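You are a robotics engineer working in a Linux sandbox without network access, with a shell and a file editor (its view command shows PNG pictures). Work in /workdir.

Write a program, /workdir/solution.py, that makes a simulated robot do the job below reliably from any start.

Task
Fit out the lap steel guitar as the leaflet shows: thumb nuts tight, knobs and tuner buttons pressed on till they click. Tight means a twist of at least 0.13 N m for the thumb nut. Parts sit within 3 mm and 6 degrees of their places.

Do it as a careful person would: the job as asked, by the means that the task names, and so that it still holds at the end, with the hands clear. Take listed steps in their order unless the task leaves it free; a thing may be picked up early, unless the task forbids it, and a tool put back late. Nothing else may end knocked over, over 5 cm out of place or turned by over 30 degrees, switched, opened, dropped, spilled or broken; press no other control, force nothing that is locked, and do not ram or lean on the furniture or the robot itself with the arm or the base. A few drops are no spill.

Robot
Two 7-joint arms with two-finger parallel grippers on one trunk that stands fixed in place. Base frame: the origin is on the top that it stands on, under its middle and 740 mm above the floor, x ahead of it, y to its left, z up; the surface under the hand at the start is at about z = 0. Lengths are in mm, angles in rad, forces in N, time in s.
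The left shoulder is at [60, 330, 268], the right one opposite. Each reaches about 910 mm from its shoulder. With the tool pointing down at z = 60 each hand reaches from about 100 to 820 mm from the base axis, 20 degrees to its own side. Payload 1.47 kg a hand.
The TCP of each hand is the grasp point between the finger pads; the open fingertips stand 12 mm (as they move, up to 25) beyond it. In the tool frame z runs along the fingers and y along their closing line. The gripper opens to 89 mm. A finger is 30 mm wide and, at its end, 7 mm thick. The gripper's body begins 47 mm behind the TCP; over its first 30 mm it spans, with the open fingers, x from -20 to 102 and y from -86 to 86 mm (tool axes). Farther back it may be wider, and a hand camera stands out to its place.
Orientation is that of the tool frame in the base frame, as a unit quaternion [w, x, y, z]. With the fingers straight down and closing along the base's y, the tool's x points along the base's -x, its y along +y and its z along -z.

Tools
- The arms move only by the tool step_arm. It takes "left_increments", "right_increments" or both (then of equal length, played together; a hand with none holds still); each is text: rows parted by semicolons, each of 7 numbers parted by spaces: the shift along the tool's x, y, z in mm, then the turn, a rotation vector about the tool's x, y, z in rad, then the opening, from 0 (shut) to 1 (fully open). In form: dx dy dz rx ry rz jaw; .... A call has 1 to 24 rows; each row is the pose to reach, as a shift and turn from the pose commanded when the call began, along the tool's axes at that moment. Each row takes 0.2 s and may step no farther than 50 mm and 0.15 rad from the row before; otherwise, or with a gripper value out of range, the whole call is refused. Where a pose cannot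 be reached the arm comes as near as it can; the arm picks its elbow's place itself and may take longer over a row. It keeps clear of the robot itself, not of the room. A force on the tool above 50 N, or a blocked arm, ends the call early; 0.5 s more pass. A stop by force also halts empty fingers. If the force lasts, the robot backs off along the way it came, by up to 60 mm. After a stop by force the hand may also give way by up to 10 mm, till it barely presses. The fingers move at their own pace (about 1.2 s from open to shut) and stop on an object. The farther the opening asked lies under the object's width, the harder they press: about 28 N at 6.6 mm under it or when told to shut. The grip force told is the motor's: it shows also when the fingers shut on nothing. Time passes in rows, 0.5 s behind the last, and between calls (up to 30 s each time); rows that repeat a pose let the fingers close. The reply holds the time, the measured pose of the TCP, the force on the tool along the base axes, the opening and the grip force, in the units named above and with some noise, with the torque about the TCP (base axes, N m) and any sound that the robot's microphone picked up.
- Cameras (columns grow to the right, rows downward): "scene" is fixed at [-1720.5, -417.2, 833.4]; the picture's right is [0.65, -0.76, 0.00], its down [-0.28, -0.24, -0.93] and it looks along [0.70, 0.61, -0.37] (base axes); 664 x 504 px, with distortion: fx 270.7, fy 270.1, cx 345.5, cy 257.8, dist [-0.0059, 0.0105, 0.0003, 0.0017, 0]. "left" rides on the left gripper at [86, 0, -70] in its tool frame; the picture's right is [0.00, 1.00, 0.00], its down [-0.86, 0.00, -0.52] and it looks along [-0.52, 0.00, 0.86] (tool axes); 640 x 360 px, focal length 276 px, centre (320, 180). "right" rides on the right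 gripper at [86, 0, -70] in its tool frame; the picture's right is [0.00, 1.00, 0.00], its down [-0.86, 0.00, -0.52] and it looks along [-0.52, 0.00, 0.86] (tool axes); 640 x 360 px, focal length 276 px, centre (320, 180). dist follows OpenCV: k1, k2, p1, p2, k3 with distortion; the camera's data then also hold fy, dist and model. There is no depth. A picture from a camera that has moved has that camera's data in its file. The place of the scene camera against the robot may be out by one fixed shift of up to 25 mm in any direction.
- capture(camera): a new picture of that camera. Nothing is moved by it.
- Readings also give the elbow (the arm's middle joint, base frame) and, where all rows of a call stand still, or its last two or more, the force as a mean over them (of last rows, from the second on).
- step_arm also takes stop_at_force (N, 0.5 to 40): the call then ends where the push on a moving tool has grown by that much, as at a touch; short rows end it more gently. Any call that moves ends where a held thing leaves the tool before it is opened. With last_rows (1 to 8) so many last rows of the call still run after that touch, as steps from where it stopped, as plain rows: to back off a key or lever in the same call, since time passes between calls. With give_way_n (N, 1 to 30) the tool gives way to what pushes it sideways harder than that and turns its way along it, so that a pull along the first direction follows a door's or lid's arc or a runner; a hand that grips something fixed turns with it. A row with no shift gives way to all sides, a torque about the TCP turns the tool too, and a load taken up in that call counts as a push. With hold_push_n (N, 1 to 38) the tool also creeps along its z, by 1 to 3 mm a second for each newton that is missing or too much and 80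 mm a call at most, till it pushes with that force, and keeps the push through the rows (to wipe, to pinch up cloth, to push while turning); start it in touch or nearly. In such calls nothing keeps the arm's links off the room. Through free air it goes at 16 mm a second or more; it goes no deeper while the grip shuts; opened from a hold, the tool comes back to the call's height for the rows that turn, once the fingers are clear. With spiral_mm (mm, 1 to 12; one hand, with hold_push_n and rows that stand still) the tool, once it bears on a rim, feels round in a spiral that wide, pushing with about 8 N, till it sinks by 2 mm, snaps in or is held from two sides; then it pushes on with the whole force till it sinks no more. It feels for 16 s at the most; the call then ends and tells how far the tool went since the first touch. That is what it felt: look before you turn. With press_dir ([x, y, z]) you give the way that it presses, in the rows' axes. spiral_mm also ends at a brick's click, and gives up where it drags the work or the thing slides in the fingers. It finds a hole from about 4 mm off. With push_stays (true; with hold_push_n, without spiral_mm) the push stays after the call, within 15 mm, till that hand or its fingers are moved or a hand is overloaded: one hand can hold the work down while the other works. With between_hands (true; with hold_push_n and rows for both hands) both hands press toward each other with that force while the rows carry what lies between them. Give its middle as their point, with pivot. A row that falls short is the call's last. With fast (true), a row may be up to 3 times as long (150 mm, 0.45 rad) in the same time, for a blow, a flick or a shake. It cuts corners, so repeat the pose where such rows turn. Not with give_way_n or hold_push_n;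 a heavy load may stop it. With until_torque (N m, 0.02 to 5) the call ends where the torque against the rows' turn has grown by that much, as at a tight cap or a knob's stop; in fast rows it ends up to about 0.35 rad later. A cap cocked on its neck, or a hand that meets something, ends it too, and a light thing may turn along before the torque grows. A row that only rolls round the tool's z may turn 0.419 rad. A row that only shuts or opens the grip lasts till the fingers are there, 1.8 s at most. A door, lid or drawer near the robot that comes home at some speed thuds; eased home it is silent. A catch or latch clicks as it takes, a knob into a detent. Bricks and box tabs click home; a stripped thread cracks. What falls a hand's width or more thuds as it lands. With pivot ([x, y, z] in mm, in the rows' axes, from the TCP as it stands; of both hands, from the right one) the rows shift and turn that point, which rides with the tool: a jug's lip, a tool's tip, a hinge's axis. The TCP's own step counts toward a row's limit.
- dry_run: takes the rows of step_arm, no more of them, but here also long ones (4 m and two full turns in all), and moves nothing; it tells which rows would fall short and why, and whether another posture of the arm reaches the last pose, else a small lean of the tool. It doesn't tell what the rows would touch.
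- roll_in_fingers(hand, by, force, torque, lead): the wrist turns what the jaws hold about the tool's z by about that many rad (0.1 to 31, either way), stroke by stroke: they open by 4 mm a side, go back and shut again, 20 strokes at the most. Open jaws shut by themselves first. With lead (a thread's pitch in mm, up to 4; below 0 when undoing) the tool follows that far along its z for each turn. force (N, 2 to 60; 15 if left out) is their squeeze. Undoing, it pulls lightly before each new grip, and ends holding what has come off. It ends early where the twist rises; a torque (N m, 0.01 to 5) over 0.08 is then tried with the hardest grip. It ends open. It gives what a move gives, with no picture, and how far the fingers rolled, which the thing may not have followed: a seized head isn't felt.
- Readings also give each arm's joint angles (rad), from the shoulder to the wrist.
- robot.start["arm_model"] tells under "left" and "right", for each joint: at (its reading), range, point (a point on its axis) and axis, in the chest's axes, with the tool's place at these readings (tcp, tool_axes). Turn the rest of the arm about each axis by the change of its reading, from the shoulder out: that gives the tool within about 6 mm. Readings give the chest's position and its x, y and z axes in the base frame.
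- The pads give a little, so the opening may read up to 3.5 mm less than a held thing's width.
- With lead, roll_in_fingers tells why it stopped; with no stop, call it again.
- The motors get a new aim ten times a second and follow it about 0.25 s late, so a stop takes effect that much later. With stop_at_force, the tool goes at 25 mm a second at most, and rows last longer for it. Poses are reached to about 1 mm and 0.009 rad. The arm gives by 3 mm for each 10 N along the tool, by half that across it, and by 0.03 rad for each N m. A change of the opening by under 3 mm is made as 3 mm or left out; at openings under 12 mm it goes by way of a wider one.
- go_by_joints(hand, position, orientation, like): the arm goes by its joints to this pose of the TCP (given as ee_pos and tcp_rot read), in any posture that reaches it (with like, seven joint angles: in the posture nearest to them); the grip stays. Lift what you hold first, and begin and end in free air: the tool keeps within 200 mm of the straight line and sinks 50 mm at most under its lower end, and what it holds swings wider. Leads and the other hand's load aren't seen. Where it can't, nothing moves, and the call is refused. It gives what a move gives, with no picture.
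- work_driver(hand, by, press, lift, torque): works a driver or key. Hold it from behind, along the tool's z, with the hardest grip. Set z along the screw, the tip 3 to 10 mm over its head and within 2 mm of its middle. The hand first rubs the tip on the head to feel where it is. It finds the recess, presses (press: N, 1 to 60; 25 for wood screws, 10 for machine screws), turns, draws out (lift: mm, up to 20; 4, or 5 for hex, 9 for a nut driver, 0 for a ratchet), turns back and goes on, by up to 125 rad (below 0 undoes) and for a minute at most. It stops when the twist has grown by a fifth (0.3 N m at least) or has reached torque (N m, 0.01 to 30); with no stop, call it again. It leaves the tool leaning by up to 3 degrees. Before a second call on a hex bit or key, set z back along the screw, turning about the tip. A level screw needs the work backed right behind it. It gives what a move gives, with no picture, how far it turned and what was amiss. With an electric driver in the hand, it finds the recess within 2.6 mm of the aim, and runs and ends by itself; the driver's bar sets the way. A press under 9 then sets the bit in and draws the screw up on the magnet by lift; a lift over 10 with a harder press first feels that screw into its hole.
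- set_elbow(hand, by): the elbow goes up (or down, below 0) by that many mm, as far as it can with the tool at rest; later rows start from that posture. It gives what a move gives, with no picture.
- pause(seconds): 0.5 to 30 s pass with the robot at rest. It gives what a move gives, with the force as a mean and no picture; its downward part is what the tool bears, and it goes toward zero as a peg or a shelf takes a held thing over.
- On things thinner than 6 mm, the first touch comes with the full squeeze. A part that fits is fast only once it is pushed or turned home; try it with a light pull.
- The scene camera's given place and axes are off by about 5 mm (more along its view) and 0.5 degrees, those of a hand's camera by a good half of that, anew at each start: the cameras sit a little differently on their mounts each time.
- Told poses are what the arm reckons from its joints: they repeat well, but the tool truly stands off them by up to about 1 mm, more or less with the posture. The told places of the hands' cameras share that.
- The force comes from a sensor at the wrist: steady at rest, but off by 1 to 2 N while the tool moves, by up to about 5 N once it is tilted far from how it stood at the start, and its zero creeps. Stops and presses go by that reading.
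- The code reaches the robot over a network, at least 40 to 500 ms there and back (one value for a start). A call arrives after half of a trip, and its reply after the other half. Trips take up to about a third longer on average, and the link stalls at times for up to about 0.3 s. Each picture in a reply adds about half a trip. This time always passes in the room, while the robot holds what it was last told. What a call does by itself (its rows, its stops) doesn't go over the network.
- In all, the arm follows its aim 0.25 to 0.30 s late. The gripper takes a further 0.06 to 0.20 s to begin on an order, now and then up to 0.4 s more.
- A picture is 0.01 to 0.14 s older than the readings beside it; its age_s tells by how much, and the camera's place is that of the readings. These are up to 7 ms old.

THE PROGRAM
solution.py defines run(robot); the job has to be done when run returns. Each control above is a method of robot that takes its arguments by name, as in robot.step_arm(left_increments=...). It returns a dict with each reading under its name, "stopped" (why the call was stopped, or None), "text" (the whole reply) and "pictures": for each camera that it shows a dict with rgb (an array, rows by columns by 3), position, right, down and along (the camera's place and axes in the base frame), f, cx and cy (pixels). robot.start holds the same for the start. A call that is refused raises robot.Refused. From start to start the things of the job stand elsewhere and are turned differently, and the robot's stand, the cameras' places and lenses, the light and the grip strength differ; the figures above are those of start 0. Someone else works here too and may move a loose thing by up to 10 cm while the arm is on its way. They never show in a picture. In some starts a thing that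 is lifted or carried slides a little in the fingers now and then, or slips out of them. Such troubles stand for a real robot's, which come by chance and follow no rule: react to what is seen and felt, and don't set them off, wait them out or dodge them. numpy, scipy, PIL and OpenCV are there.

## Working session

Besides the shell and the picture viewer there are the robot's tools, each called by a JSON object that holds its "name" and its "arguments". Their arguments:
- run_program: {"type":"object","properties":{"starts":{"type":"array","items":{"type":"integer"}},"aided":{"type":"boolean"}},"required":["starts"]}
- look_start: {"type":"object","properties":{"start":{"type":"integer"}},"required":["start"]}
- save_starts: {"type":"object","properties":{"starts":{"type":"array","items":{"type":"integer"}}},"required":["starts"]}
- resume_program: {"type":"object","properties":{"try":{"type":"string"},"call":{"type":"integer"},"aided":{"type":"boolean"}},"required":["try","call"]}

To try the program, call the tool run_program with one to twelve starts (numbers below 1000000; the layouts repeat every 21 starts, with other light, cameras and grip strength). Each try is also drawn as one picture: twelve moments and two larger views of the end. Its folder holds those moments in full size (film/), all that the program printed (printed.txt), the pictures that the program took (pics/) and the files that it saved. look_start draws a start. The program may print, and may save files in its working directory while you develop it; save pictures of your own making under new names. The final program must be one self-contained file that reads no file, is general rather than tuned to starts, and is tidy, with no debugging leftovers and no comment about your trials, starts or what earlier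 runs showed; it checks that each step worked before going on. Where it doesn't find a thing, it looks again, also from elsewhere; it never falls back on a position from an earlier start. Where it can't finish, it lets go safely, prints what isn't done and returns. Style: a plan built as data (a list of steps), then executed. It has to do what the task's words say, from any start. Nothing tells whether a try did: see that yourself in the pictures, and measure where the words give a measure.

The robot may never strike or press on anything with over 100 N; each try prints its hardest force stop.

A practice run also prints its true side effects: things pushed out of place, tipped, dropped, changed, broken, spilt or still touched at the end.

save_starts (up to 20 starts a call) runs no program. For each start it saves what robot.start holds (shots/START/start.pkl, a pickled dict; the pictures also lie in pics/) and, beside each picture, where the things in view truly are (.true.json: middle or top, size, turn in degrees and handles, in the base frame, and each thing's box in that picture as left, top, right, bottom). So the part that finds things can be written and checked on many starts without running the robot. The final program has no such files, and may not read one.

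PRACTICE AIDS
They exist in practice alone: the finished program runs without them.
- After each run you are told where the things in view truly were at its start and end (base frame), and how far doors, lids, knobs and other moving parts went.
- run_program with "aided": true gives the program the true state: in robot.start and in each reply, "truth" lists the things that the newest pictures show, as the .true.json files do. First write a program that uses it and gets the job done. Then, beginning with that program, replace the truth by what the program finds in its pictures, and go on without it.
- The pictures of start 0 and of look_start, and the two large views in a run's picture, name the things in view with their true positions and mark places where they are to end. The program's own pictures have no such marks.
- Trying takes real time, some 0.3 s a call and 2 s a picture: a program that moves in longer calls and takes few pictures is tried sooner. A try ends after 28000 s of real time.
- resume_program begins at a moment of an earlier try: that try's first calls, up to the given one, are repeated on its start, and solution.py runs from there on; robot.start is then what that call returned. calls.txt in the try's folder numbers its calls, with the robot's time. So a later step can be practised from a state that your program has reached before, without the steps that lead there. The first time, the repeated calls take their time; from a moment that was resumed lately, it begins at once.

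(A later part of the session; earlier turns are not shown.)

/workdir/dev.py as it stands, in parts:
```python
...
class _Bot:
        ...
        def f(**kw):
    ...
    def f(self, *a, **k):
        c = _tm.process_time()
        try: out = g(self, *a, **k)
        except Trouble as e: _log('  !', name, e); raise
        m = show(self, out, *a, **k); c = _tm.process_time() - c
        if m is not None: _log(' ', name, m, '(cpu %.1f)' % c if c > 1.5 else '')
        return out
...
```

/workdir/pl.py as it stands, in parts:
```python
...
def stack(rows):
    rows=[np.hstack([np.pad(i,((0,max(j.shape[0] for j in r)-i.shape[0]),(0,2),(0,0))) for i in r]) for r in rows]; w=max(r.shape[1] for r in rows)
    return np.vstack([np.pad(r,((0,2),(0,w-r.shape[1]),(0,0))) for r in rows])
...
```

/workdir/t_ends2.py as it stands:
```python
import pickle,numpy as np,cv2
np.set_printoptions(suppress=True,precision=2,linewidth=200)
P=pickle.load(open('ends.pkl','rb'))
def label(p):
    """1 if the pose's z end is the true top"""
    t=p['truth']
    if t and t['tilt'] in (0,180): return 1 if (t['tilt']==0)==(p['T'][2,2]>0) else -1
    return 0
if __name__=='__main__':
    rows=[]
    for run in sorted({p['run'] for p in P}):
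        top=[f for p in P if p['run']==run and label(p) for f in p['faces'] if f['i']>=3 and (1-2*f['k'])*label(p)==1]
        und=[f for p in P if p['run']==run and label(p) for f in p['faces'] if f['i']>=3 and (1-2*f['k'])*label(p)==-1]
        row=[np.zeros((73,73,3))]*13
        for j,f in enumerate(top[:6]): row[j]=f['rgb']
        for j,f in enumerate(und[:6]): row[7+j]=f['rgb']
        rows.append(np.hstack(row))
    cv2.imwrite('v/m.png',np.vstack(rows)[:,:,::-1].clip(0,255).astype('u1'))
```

View /workdir/v/m.png

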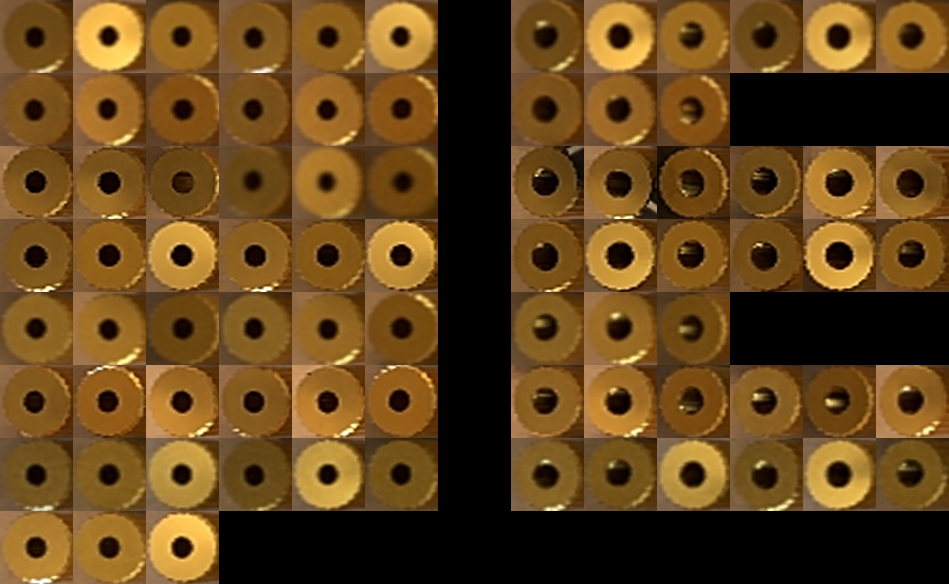

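```bash
cd /workdir && cat > t_ends3.py <<'EOF'
from t_ends2 import *
R=np.arange(0,6.5,0.1); A=np.arange(24)*np.pi/12
PX=(np.stack([np.outer(np.cos(A),R),np.outer(np.sin(A),R)],-1)*4+36).astype('f4')
def measure(f,q=75):
    b=cv2.remap(f['tone'],PX,None,cv2.INTER_LINEAR)**2; b=b.sum(2)
    face=np.median(b[:,R>4.6],1,keepdims=True); dark=np.percentile(b[:,R<2.5],15)
    rel=(b-dark)/np.maximum(face-dark,1)
    inside=(rel<0.5)&(R<4.4)
    r=(inside*R).max(1)+0.05
    d=(r[:12]+r[12:])/2
    contrast=(np.median(face)-dark)/np.median(face)
    return np.percentile(d,q),contrast
if __name__=='__main__':
  for q in (50,75,90):
    for near in (0,1):
        top=np.array([measure(f,q)[0] for p in P if label(p) for f in p['faces'] if (f['dist']<190)==near and (1-2*f['k'])*label(p)==1])
        und=np.array([measure(f,q)[0] for p in P if label(p) for f in p['faces'] if (f['dist']<190)==near and (1-2*f['k'])*label(p)==-1])
        print(q,near,len(top),np.percentile(top,[0,5,50,95,99,100]),len(und),np.percentile(und,[0,2,5,50,95,100]))
  for p in P:
    if not label(p): print(p['run'][9:],p['n'],' '.join('%s%.2f(c%.2f d%d k%.2f)'%('TU'[f['k']],measure(f)[0],f['cs'],f['dist'],measure(f)[1]) for f in p['faces'] if f['cs']>.3))
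EOF
python3 t_ends3.py
```

```text
50 0 159 [2.23 2.3  2.55 2.75 2.76 2.8 ] 44 [2.6  2.66 2.77 3.04 3.44 3.45]
50 1 159 [1.32 2.42 2.57 2.75 2.79 2.8 ] 46 [2.28 2.66 2.81 3.1  3.41 3.5 ]
75 0 159 [2.25 2.31 2.55 2.76 2.81 2.85] 44 [2.75 2.79 2.86 3.1  3.46 3.5 ]
75 1 159 [1.8  2.45 2.6  2.8  2.8  2.81] 46 [2.95 2.96 3.01 3.17 3.46 3.5 ]
90 0 159 [2.25 2.35 2.59 2.8  2.82 2.85] 44 [2.75 2.83 2.86 3.15 3.5  3.5 ]
90 1 159 [2.3  2.5  2.65 2.8  2.85 2.85] 46 [3.   3.   3.06 3.25 3.49 3.5 ]
1 195 T2.60(c0.48 d207 k0.65) U3.17(c0.37 d209 k0.35) T2.65(c0.60 d149 k0.67) U3.12(c0.45 d151 k0.48)
1 226 T2.40(c0.58 d199 k0.71) T2.60(c0.67 d149 k0.64) T2.55(c0.30 d151 k0.59) T2.50(c0.33 d151 k0.50)
1 344 T3.31(c0.52 d206 k0.16) T2.04(c0.31 d152 k0.38) U2.12(c0.32 d151 k0.28) T4.35(c0.63 d150 k-0.22)
1 402 U3.10(c0.93 d227 k0.83) U3.00(c0.86 d249 k0.89) U3.31(c0.92 d220 k0.72) U3.06(c0.75 d150 k0.84) U3.16(c0.76 d149 k0.87)
1 465 U2.82(c0.30 d212 k0.17) T4.35(c0.52 d207 k-0.14) U1.99(c0.35 d151 k0.32) T4.35(c0.63 d149 k-0.27)
1 574 T2.70(c0.41 d247 k0.59) T2.76(c0.63 d150 k0.58)
1 607 T1.97(c0.37 d201 k0.35) T1.67(c0.53 d200 k0.38) T1.91(c0.45 d151 k0.49) T3.20(c0.65 d149 k0.48)
10 63 T2.75(c0.41 d246 k0.56) T3.37(c0.41 d146 k0.12) U2.70(c0.38 d146 k-0.00)
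10 82 T1.91(c0.63 d243 k0.46) T3.30(c0.69 d235 k0.49) T1.81(c0.51 d147 k0.55)
10 148 U3.06(c0.51 d204 k0.56) U2.56(c0.64 d146 k0.56) T2.65(c0.62 d147 k0.73)
10 209 T2.70(c0.43 d146 k0.78) T2.64(c0.38 d146 k0.71)
10 274 U1.90(c0.44 d144 k0.28) U4.25(c0.40 d145 k0.01)
10 374 U3.31(c0.42 d196 k0.40) T3.55(c0.51 d195 k0.78) U2.56(c0.49 d145 k0.38) T2.76(c0.60 d144 k0.64)
10 405 U3.35(c0.61 d194 k0.62) U3.27(c0.58 d144 k0.49) U3.26(c0.59 d144 k0.67)
10 471 U3.48(c0.45 d145 k0.43) U3.62(c0.38 d146 k0.33)
10 502 T2.20(c0.31 d197 k0.26)
13 79 U3.11(c0.50 d247 k0.64) U3.18(c0.54 d243 k0.71) U3.41(c0.51 d141 k0.50) U3.26(c0.63 d139 k0.70)
13 110 T2.71(c0.55 d190 k0.74) U2.90(c0.33 d193 k0.46) T2.85(c0.64 d140 k0.72) U3.15(c0.37 d142 k0.48)
13 168 U3.12(c0.58 d243 k0.66) U3.41(c0.34 d233 k0.32) U3.08(c0.70 d140 k0.68) U2.99(c0.37 d143 k0.30)
13 209 T2.91(c0.46 d194 k0.31) T2.66(c0.45 d194 k0.41) T1.68(c0.54 d143 k0.41)
13 335 T2.51(c0.54 d198 k0.55) T2.60(c0.63 d143 k0.36) U2.59(c0.62 d143 k0.16)
13 358 T2.51(c0.52 d193 k0.59) T2.80(c0.62 d142 k0.36) U2.73(c0.69 d142 k0.44)
13 454 U3.41(c0.46 d196 k0.46) U3.20(c0.48 d197 k0.61) T2.75(c0.54 d202 k0.71) U3.32(c0.56 d141 k0.53) U3.41(c0.62 d141 k0.68) T2.80(c0.65 d140 k0.59)
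15 79 U2.55(c0.34 d246 k0.35) U2.95(c0.59 d251 k0.71) U2.55(c0.31 d148 k0.36) U3.11(c0.69 d146 k0.62)
15 111 T2.81(c0.40 d199 k0.47) T2.70(c0.56 d197 k0.77) T2.76(c0.43 d147 k0.60) T2.17(c0.66 d146 k0.65)
15 200 T2.80(c0.55 d205 k0.58) U1.82(c0.31 d148 k0.39) T2.90(c0.65 d146 k0.31)
15 386 U2.20(c0.31 d208 k0.33) T2.90(c0.54 d206 k0.48) T2.43(c0.30 d148 k0.67) U1.89(c0.34 d149 k0.44) T2.91(c0.65 d146 k0.22)
15 522 U3.26(c0.80 d255 k0.84) U3.40(c0.81 d250 k0.91) U3.31(c0.86 d242 k0.84) U3.20(c0.75 d146 k0.85) U3.50(c0.70 d147 k0.92) U3.36(c0.75 d146 k0.83)
15 555 T2.16(c0.30 d206 k0.37) U2.85(c0.55 d204 k0.47) U1.51(c0.31 d149 k0.61) T1.84(c0.33 d148 k0.44) U4.35(c0.65 d146 k0.02)
17 77 U3.10(c0.56 d251 k0.61) U3.17(c0.62 d146 k0.58) U3.08(c0.53 d145 k0.60)
17 108 T2.70(c0.45 d197 k0.65) T2.67(c0.44 d196 k0.65) T2.60(c0.53 d145 k0.82) T2.70(c0.53 d146 k0.65)
17 168 T2.40(c0.54 d254 k0.70) T2.60(c0.58 d145 k0.71) U3.35(c0.56 d147 k0.53)
17 233 U3.06(c0.84 d254 k0.79) U3.00(c0.89 d239 k0.71) U2.95(c0.84 d251 k0.84) U3.25(c0.76 d145 k0.85) U3.08(c0.76 d145 k0.86) U3.11(c0.74 d145 k0.78)
17 265 U3.17(c0.47 d201 k0.39) U3.21(c0.60 d145 k0.56)
17 493 T2.45(c0.56 d202 k0.77) T2.51(c0.31 d148 k0.61) T2.65(c0.66 d145 k0.65) U3.60(c0.55 d146 k0.31)
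17 552 T2.76(c0.38 d228 k0.51) U3.45(c0.35 d241 k0.22) U2.86(c0.41 d146 k0.33) T2.55(c0.36 d148 k0.78)
17 584 T2.56(c0.44 d197 k0.67) T2.70(c0.44 d196 k0.65) T2.61(c0.54 d145 k0.69)
19 79 U3.26(c0.84 d254 k0.72) U3.20(c0.87 d242 k0.87) U2.98(c0.87 d251 k0.74) U3.15(c0.76 d153 k0.85) U3.21(c0.76 d154 k0.74) U3.16(c0.75 d153 k0.86)
19 176 T2.70(c0.48 d210 k0.74) T2.75(c0.55 d153 k0.75) T2.70(c0.54 d154 k0.71)
19 242 T2.96(c0.31 d226 k0.69) U1.65(c0.49 d259 k0.53) U3.34(c0.64 d152 k0.37)
19 259 U3.32(c0.55 d210 k0.43) T2.56(c0.32 d192 k0.64) U3.40(c0.66 d153 k0.42) T2.51(c0.38 d155 k0.71)
19 280 T2.61(c0.34 d204 k0.64) U3.76(c0.48 d205 k0.27) U3.30(c0.64 d153 k0.50) T2.75(c0.35 d154 k0.61)
19 343 T2.55(c0.46 d289 k0.70) U3.42(c0.35 d244 k0.25) T2.75(c0.54 d155 k0.70) T2.60(c0.57 d154 k0.77)
4 62 U3.00(c0.84 d250 k0.84) U3.01(c0.81 d259 k0.93) U3.20(c0.89 d230 k0.82) U3.06(c0.73 d148 k0.84) U3.25(c0.74 d148 k0.91) U3.21(c0.74 d149 k0.80)
4 117 U2.15(c0.34 d205 k0.23) T1.50(c0.55 d209 k0.30) U1.85(c0.36 d150 k0.43) T1.46(c0.66 d148 k0.31)
4 416 U3.36(c0.57 d200 k0.45) U2.69(c0.35 d150 k0.40) U3.06(c0.66 d147 k0.63)
4 524 T2.46(c0.37 d231 k0.53) T2.51(c0.38 d231 k0.64) T2.60(c0.60 d147 k0.57) T2.56(c0.58 d148 k0.69)
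6 79 U3.14(c0.52 d249 k0.54) U3.11(c0.48 d244 k0.50) U3.23(c0.61 d145 k0.65) U3.26(c0.54 d144 k0.56)
6 111 T2.57(c0.40 d197 k0.72) T2.60(c0.56 d196 k0.74) T2.60(c0.47 d146 k0.69) T2.60(c0.65 d144 k0.75)
6 170 U2.69(c0.51 d250 k0.61) U3.25(c0.59 d145 k0.60) T2.75(c0.47 d145 k0.74)
6 192 T2.60(c0.49 d249 k0.72) T2.70(c0.62 d145 k0.67)
6 205 T2.70(c0.50 d196 k0.76) U3.43(c0.45 d197 k0.24) T2.45(c0.42 d197 k0.70) T2.66(c0.61 d145 k0.70)
6 218 T2.56(c0.50 d196 k0.77) U3.34(c0.45 d197 k0.14) T2.55(c0.42 d198 k0.67) T2.70(c0.62 d145 k0.57)
6 231 T2.56(c0.49 d197 k0.72) U3.90(c0.41 d197 k0.10) T2.55(c0.42 d197 k0.65) T2.70(c0.62 d145 k0.65)
6 244 T2.65(c0.50 d196 k0.71) U3.70(c0.37 d197 k0.22) T2.43(c0.42 d197 k0.73) T2.60(c0.62 d145 k0.54)
6 257 T2.56(c0.49 d196 k0.78) U3.85(c0.38 d197 k0.10) T2.55(c0.42 d197 k0.66) T2.66(c0.61 d144 k0.58)
6 270 T2.60(c0.50 d196 k0.71) U2.95(c0.45 d197 k0.23) T2.41(c0.42 d197 k0.72) T2.55(c0.62 d145 k0.60)
6 283 T2.60(c0.50 d196 k0.70) U3.71(c0.38 d197 k0.20) T2.55(c0.42 d197 k0.65) T2.70(c0.61 d145 k0.69)
6 296 T2.55(c0.52 d197 k0.78) U3.71(c0.37 d197 k0.05) T2.45(c0.43 d197 k0.73) T2.56(c0.63 d145 k0.47)
6 309 T2.55(c0.49 d196 k0.72) U3.86(c0.39 d197 k0.12) T2.36(c0.42 d197 k0.72) T2.65(c0.61 d145 k0.50)
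6 322 T2.65(c0.50 d196 k0.74) U3.84(c0.38 d197 k0.13) T2.36(c0.42 d197 k0.59) T2.70(c0.62 d145 k0.61)
6 335 T2.60(c0.50 d196 k0.76) U4.15(c0.38 d198 k0.06) T2.40(c0.42 d198 k0.68) T2.65(c0.61 d145 k0.66)
6 348 T2.65(c0.50 d196 k0.67) U4.01(c0.38 d197 k0.06) T2.40(c0.42 d197 k0.65) T2.56(c0.62 d145 k0.56)
6 361 T2.51(c0.49 d196 k0.79) U4.11(c0.38 d197 k0.06) T2.46(c0.42 d196 k0.57) T2.70(c0.61 d144 k0.66)
6 374 T2.65(c0.49 d196 k0.71) U3.91(c0.38 d197 k0.18) T2.51(c0.42 d197 k0.49) T2.56(c0.62 d144 k0.63)
6 387 T2.75(c0.50 d196 k0.69) U4.24(c0.39 d197 k0.09) T2.41(c0.42 d197 k0.68) T2.66(c0.61 d145 k0.66)
6 400 T2.60(c0.50 d196 k0.65) U4.00(c0.37 d197 k0.05) T2.56(c0.42 d197 k0.68) T2.61(c0.62 d144 k0.58)
6 413 T2.65(c0.50 d196 k0.72) U3.62(c0.45 d197 k0.17) T2.56(c0.41 d196 k0.64) T2.65(c0.61 d145 k0.69)
6 430 T2.51(c0.54 d199 k0.77) T2.65(c0.65 d145 k0.68)
```

```bash
cd /workdir && cat > t_ends4.py <<'EOF'
from t_ends3 import *
tiles=[]
for j,p in enumerate(P):
    if abs(p['T'][2,2])<.5 and not (p['run'].endswith('t6') and 205<p['n']<430):
        row=[]
        for k in (0,1):
            F=sorted([f for f in p['faces'] if f['k']==k and f['i']>=3],key=lambda f:-f['cs'])
            im=(255*(F[0]['rgb'].clip(0,255)/255)**.7)[:,:,::-1].astype('u1').copy() if F else np.zeros((73,73,3),'u1')
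            if F: cv2.putText(im,'%.1f'%measure(F[0],90)[0],(1,70),0,.35,(255,255,255),1)
            row.append(im)
        nxt=P[j+1] if j+1<len(P) and P[j+1]['run']==p['run'] else None
        im=np.hstack(row+[np.full((73,4,3),255,'u1')]); cv2.putText(im,'%s:%d>%s'%(p['run'][9:],p['n'],nxt and nxt['truth'] and nxt['truth']['tilt']),(1,9),0,.35,(255,255,0),1); tiles.append(im)
while len(tiles)%7: tiles.append(tiles[0]*0)
cv2.imwrite('v/m.png',np.vstack([np.hstack(tiles[i:i+7]) for i in range(0,len(tiles),7)]))
EOF
python3 t_ends4.py
```

```text
(no output)
```

View /workdir/v/m.png

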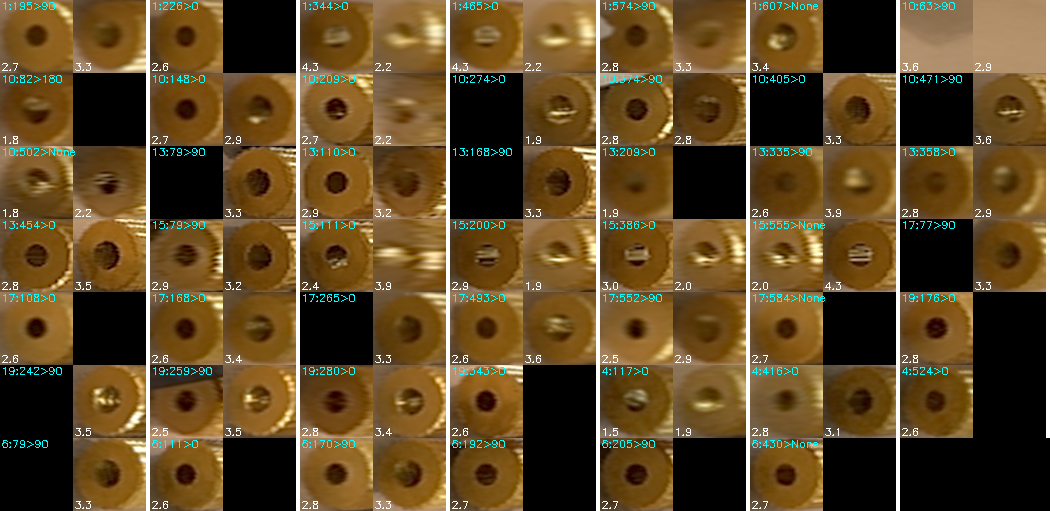

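```bash
cd /workdir && cat > t_ends5.py <<'EOF'
from t_ends3 import *
def lab(p):
    key=(p['run'][9:],p['n'])
    if label(p): return label(p)
    if key in [('10',63),('10',502)]: return 0
    return -1 if key in [('15',555),('1',607),('10',82)] else 1
def new(p,thr=2.93,k0=.45,near=190):
    v=0
    for f in p['faces']:
        r,k=measure(f,90)
        if f['cs']>.35 and f['dist']<near and r>2.2: v+=(1-2*f['k'])*max(k-k0,0)*np.clip(thr-r,-.3,.3)
    return v
def old(p): return sum((1-2*f['k'])*f['old'][1]*(2.75-f['old'][0]) for f in p['faces'])/1000
for name,fn in [('old',old),('new',new),('new k.3',lambda p:new(p,k0=.3)),('new k.2 all',lambda p:new(p,k0=.2,near=400)),('new k0',lambda p:new(p,k0=0))]:
    for side in (0,1):
        L=[(fn(p)*lab(p),p['run'][9:],p['n']) for p in P if lab(p) and (abs(p['T'][2,2])<.5)==side]
        L.sort(); print(name,'side' if side else 'end ',len(L),'wrong',sum(l[0]<0 for l in L),'undecided',sum(l[0]==0 for l in L),'median %.2f'%np.median([l[0] for l in L]),' '.join('%.2f(%s:%d)'%l for l in L[:7]))
EOF
python3 t_ends5.py; grep -h -B1 "start_thread" runs/0[23]*/printed.txt | grep "lower gap" | awk '{for(i=1;i<=NF;i++) if($i=="gap") print $(i+1)}' | sort -n | tr '\n' ' '
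```

```text
old end  73 wrong 1 undecided 0 median 0.39 -0.01(1:87) 0.04(1:309) 0.09(1:129) 0.10(13:392) 0.10(13:141) 0.10(1:433) 0.11(17:233)
old side 62 wrong 2 undecided 0 median 0.08 -0.01(15:555) -0.00(10:82) 0.00(10:209) 0.01(10:374) 0.03(13:209) 0.03(13:358) 0.04(4:416)
new end  73 wrong 0 undecided 0 median 0.33 0.11(13:392) 0.12(13:141) 0.17(15:418) 0.17(15:232) 0.18(10:334) 0.18(15:443) 0.18(10:307)
new side 62 wrong 0 undecided 13 median 0.05 0.00(1:344) 0.00(1:465) 0.00(10:82) 0.00(10:274) 0.00(10:471) 0.00(13:209) 0.00(13:335)
new k.3 end  73 wrong 0 undecided 0 median 0.45 0.16(13:392) 0.17(13:141) 0.23(15:418) 0.23(15:232) 0.25(15:443) 0.25(10:334) 0.26(10:307)
new k.3 side 62 wrong 2 undecided 8 median 0.08 -0.00(13:358) -0.00(15:200) 0.00(1:344) 0.00(1:465) 0.00(10:82) 0.00(10:274) 0.00(13:209)
new k.2 all end  73 wrong 0 undecided 0 median 1.02 0.32(1:87) 0.39(1:309) 0.45(13:141) 0.45(13:392) 0.56(15:232) 0.56(10:307) 0.59(15:327)
new k.2 all side 62 wrong 1 undecided 4 median 0.31 -0.09(10:374) 0.00(1:344) 0.00(1:465) 0.00(10:274) 0.00(4:117) 0.01(15:386) 0.01(15:555)
new k0 end  73 wrong 0 undecided 0 median 0.70 0.26(13:392) 0.28(13:141) 0.34(15:418) 0.35(15:232) 0.38(15:443) 0.40(10:334) 0.41(10:307)
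new k0 side 62 wrong 3 undecided 5 median 0.16 -0.01(15:555) -0.00(15:200) -0.00(15:386) 0.00(1:344) 0.00(1:465) 0.00(10:82) 0.00(13:209)
-2.69 -2.42 -2.39 -2.26 -2.07 -2.04 -2.03 -2.02 -2.01 -2.01 -2.00 -1.99 -1.96 -1.94 -1.92 -1.91 -1.89 -1.88 -1.88 -1.87 -1.86 -1.86 -1.84 -1.84 -1.83 -1.82 -1.80 -1.76 -1.76 -1.71 -1.71 -1.71 -1.70 -1.69 -1.67 -1.67 -1.67 -1.66 -1.65 -1.65 -1.64 -1.60 -1.55 -1.52 -1.44 -1.10 -0.57 -0.30 -0.30 -0.08 -0.06 -0.02 0.46 
```

```bash
cd /workdir && grep -n -B12 -A6 "no room" runs/039_start6/printed.txt | head -34 | cut -c1-200; echo; tail -22 runs/039_start6/printed.txt | cut -c1-200; echo; grep -h -B6 -A5 "out of reach\." runs/039_start1[35]/printed.txt | cut -c1-330
```

```text
50-Trouble with the thumb nut at (-30, -337) on the body: the part slipped out of the fingers.
51-[163  297.2]   candidates thumb nut 3 views: (265.4 -339.8 8.6 y5.6 t89.5) ev0.89(f0.72 s2.76 c0.88) err[ 0.1 -0.8  0.7] tilt 90 (cpu 7.6)
52-[170  313.5]     ends REVERSED (266.8 -353.7 8.8 y5.6 t90.5) U4.84/3 U2.27/48 T3.51/18 U3.02/147 T2.58/161 err[ 0.1 -0.8  0.7] tilt 90
53-[170  313.5]   sort_in thumb nut (266.8 -353.7 8.8 y5.6 t90.5) loose err[ 0.1 -0.8  0.7] tilt 90 
54-[170  313.5]   choose right thumb nut at (266.8 -353.7 8.8 y5.6 t90.5) tool (265.5 -340.7 30.1 y95.5 t145.0) lean 0 w 17 open 33 RELAY 1 
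55-[179  327.1]   ~ step_arm stopped in row 4 (right hand): the held thing left the tool; the commanded pose is now the measured one
56-[179  327.1]   ! take the part slipped out of the fingers
57-Trouble with the thumb nut at (-30, -337) on the body: the part slipped out of the fingers.
58-[185  334.0]   candidates thumb nut 3 views: (279.6 -306.3 7.8 y39.4 t89.8) ev0.61(f0.74 s1.79 c0.85) err[ 0.1  0.3 -0.2] tilt 90 ; (282.1 -314.6 25.2 y121.6 t92.9) ev0.01(f0.41 s1.30 c0.39) err[ 4
59-[192  348.6]     ends kept (279.6 -306.3 7.8 y39.4 t89.8) T2.50/12 T2.38/63 T2.65/213 err[ 0.1  0.3 -0.2] tilt 90
60-[192  348.6]   sort_in thumb nut (279.6 -306.3 7.8 y39.4 t89.8) loose err[ 0.1  0.3 -0.2] tilt 90 
61-[192  348.6]   choose NONE 
62:[192  348.6]   ! drag_clear there is no room to get at the thumb nut
63:Trouble with the thumb nut at (-30, -337) on the body: there is no room to get at the thumb nut.
64-[198  369.7]   candidates thumb nut 3 views: (279.7 -306.6 8.7 y38.2 t90.7) ev0.77(f0.74 s2.28 c0.84) err[ 0.1 -0.1  0.6] tilt 90 (cpu 7.3)
65-[205  386.0]     ends kept (279.7 -306.6 8.7 y38.2 t90.7) T2.54/99 U2.75/63 T2.41/80 T2.62/209 err[ 0.1 -0.1  0.6] tilt 90
66-[205  386.0]   sort_in thumb nut (279.7 -306.6 8.7 y38.2 t90.7) loose err[ 0.1 -0.1  0.6] tilt 90 
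67-[205  386.0]   choose NONE 
68:[205  386.0]   ! drag_clear there is no room to get at the thumb nut
69:Trouble with the thumb nut at (-30, -337) on the body: there is no room to get at the thumb nut.
70-[211  407.1]   candidates thumb nut 3 views: (279.9 -306.5 8.5 y37.6 t90.3) ev0.75(f0.73 s2.27 c0.86) err[ 0.1 -0.   0.5] tilt 90 (cpu 7.0)
71-[218  423.1]     ends kept (279.9 -306.5 8.5 y37.6 t90.3) T2.46/99 U2.71/57 T2.50/80 T2.65/211 err[ 0.1 -0.   0.5] tilt 90
72-[218  423.1]   sort_in thumb nut (279.9 -306.5 8.5 y37.6 t90.3) loose err[ 0.1 -0.   0.5] tilt 90 
73-[218  423.1]   choose NONE 
74:[218  423.1]   ! drag_clear there is no room to get at the thumb nut
75:Trouble with the thumb nut at (-30, -337) on the body: there is no room to get at the thumb nut.
76-[224  442.6]   candidates thumb nut 3 views: (280.0 -306.3 8.5 y37.0 t90.1) ev0.77(f0.75 s2.20 c0.87) err[0.2 0.1 0.5] tilt 90 (cpu 7.3)
77-[231  458.9]     ends kept (280.0 -306.3 8.5 y37.0 t90.1) T2.57/96 U2.83/51 T2.44/80 T2.62/213 err[0.2 0.1 0.5] tilt 90
78-[231  458.9]   sort_in thumb nut (280.0 -306.3 8.5 y37.0 t90.1) loose err[0.2 0.1 0.5] tilt 90 
79-[231  458.9]   choose NONE 
80:[231  458.9]   ! drag_clear there is no room to get at the thumb nut
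81:Trouble with the thumb nut at (-30, -337) on the body: there is no room to get at the thumb nut.
82-[237  479.1]   candidates thumb nut 3 views: (279.9 -306.6 8.6 y38.0 t90.2) ev0.81(f0.76 s2.23 c0.82) err[ 0.2 -0.1  0.6] tilt 90 (cpu 6.6)
83-[244  494.8]     ends kept (279.9 -306.6 8.6 y38.0 t90.2) T2.50/99 U2.96/38 T2.48/78 T2.63/194 err[ 0.2 -0.1  0.6] tilt 90

Trouble with the thumb nut at (-30, -337) on the body: there is no room to get at the thumb nut.
[393  885.4]   candidates thumb nut 3 views: (279.9 -306.3 8.6 y38.0 t90.1) ev0.79(f0.75 s2.22 c0.86) err[0.2 0.1 0.6] tilt 90 (cpu 6.4)
[400  900.7]     ends kept (279.9 -306.3 8.6 y38.0 t90.1) T2.51/97 U2.87/46 T2.52/80 T2.66/210 err[0.2 0.1 0.6] tilt 90
[400  900.7]   sort_in thumb nut (279.9 -306.3 8.6 y38.0 t90.1) loose err[0.2 0.1 0.6] tilt 90 
[400  900.7]   choose NONE 
[400  900.7]   ! drag_clear there is no room to get at the thumb nut
Trouble with the thumb nut at (-30, -337) on the body: there is no room to get at the thumb nut.
[406  920.0]   candidates thumb nut 3 views: (279.8 -306.5 8.7 y38.0 t90.6) ev0.86(f0.78 s2.26 c0.87) err[0.1 0.  0.6] tilt 90 (cpu 6.5)
[413  935.4]     ends kept (279.8 -306.5 8.7 y38.0 t90.6) T2.50/99 U2.86/59 T2.53/80 T2.59/211 err[0.1 0.  0.6] tilt 90
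[413  935.4]   sort_in thumb nut (279.8 -306.5 8.7 y38.0 t90.6) loose err[0.1 0.  0.6] tilt 90 
[413  935.4]   choose NONE 
[417  955.6]   drag_clear thumb nut (249.5 -324.0 8.7 y38.0 t90.6) (cpu 9.9)
[423  962.3]   candidates thumb nut 3 views: (276.8 -307.7 7.7 y31.6 t88.7) ev0.69(f0.71 s2.19 c0.89) err[-0.6 -0.7 -0.1] tilt 90 (cpu 5.0)
[430  975.5]     ends kept (276.8 -307.7 7.7 y31.6 t88.7) T2.65/64 U2.80/18 T2.34/108 T2.59/220 err[-0.6 -0.7 -0.1] tilt 90
[430  975.5]   sort_in thumb nut (276.8 -307.7 7.7 y31.6 t88.7) loose err[-0.6 -0.7 -0.1] tilt 90 
[430  975.5]   NEIGHBOUR bridge (249.3 -280.3 -0.0 y80.1 t0.0) -> (238.5 -287.2 -0.0 y79.6 t0.0) err[-0.5 -0.2 -0.5] tilt 0
[430  975.5]   choose right thumb nut at (276.8 -307.7 7.7 y31.6 t88.7) tool (273.6 -317.9 31.3 y-148.5 t180.0) lean 0 w 14 open 23 RELAY 2 
[439  990.5]   take True opening 13.9 
[440  990.5]     see thumb nut fit 0.75 share 0.32 d [-0.21  0.89 -0.08] [ 0.01 -0.06  0.1 ] err[-1.6  0.2  0.1] tilt 90
BUDGET EXHAUSTED
--------------------------------------------------------------------------------------------------------------------------------------------------------------------------------------------------------
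[445 1000.6] end; real 1406 s

[168  318.7]   choose left thumb nut at (172.0 160.7 7.8 y-126.7 t90.2) tool (175.7 177.2 33.5 y-126.7 t128.0) lean -25 w 14 open 30 RELAY 2 (cpu 1.6)
[179  341.6]   take True opening 14.0 
[180  341.6]     see thumb nut fit 0.81 share 0.36 d [-0.05 -0.5   0.11] [-0.03  0.02 -0.06] err[ 1.5 -0.4  0.2] tilt 90
[181  341.6] REFUSED go_by_joints it found no way there; nothing moved
[181  346.2]   ~ step_arm left hand out of reach, approached as far as the arm can: row 7 (row 7: the arm would meet the robot's body; short by 4.0 mm and 0.0 rad)
[181  346.2]   ! go a pose was out of reach
Trouble with the thumb nut at (-30, -337) on the body: a pose was out of reach.
[183  347.5]     see thumb nut fit 0.77 share 0.34 d [-1.66 -0.21  1.9 ] [0.   3.86 0.01] err[ 0.1 -1.2 -2.4] tilt 76
[184  347.5] REFUSED go_by_joints it found no way there; nothing moved
[191  377.4]   lower gap -3.18 at (175.0 132.0 9.0 y-0.0 t90.2) off [-0.09 -0.25] F [-1.1  0.  -0.2] 
[201  393.8]   candidates thumb nut 3 views: (174.5 130.9 8.0 y0.8 t90.1) ev0.63(f0.67 s2.36 c0.97) err[ 0.6 -0.1 -0. ] tilt 90 (cpu 9.3)
[209  414.4]     ends kept (174.5 130.9 8.0 y0.8 t90.1) T2.69/58 T2.59/64 T2.52/65 err[ 0.6 -0.1 -0. ] tilt 90
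--
[ 79  153.7]   sort_in thumb nut (274.9 -353.0 9.2 y29.4 t91.7) loose err[0.5 0.1 1. ] tilt 90 
[ 79  153.7]   choose right thumb nut at (274.9 -353.0 9.2 y29.4 t91.7) tool (276.3 -355.6 35.4 y-60.9 t155.0) lean 25 w 17 open 33 RELAY 2 
[ 88  168.9]   take True opening 16.7 
[ 89  168.9]     see thumb nut fit 0.65 share 0.60 d [-0.87 -0.18 -0.11] [-0.01 -1.03 -0.05] err[-0.2 -0.1 -0.1] tilt 90
[ 94  180.8]   lower gap -0.66 at (320.1 -370.1 9.4 y-134.7 t91.7) off [-0.29  0.08] F [-0.2 -0.2  0.3] 
[ 96  183.1]   ~ step_arm right hand out of reach, approached as far as the arm can: row 2 (row 2: the arm would meet the robot's body; short by 7.0 mm and 0.0 rad)
Trouble with the thumb nut at (-30, -337) on the body: a pose was out of reach.
[104  194.5]   candidates thumb nut 3 views: (319.2 -369.5 8.6 y42.7 t89.5) ev0.92(f0.73 s2.77 c0.93) err[-0.   0.3  0.7] tilt 90 (cpu 7.7)
[111  211.1]     ends kept (319.2 -369.5 8.6 y42.7 t89.5) T2.61/70 T2.53/108 U3.47/5 T2.74/137 T2.29/162 U3.01/17 err[-0.   0.3  0.7] tilt 90
[111  211.1]   sort_in thumb nut (319.2 -369.5 8.6 y42.7 t89.5) loose err[-0.   0.3  0.7] tilt 90 
[111  211.1]   choose right thumb nut at (319.2 -369.5 8.6 y42.7 t89.5) tool (324.7 -375.5 30.0 y-47.4 t155.0) lean 0 w 17 open 33 RELAY 1 
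[120  224.7]   take True opening 16.7 
```

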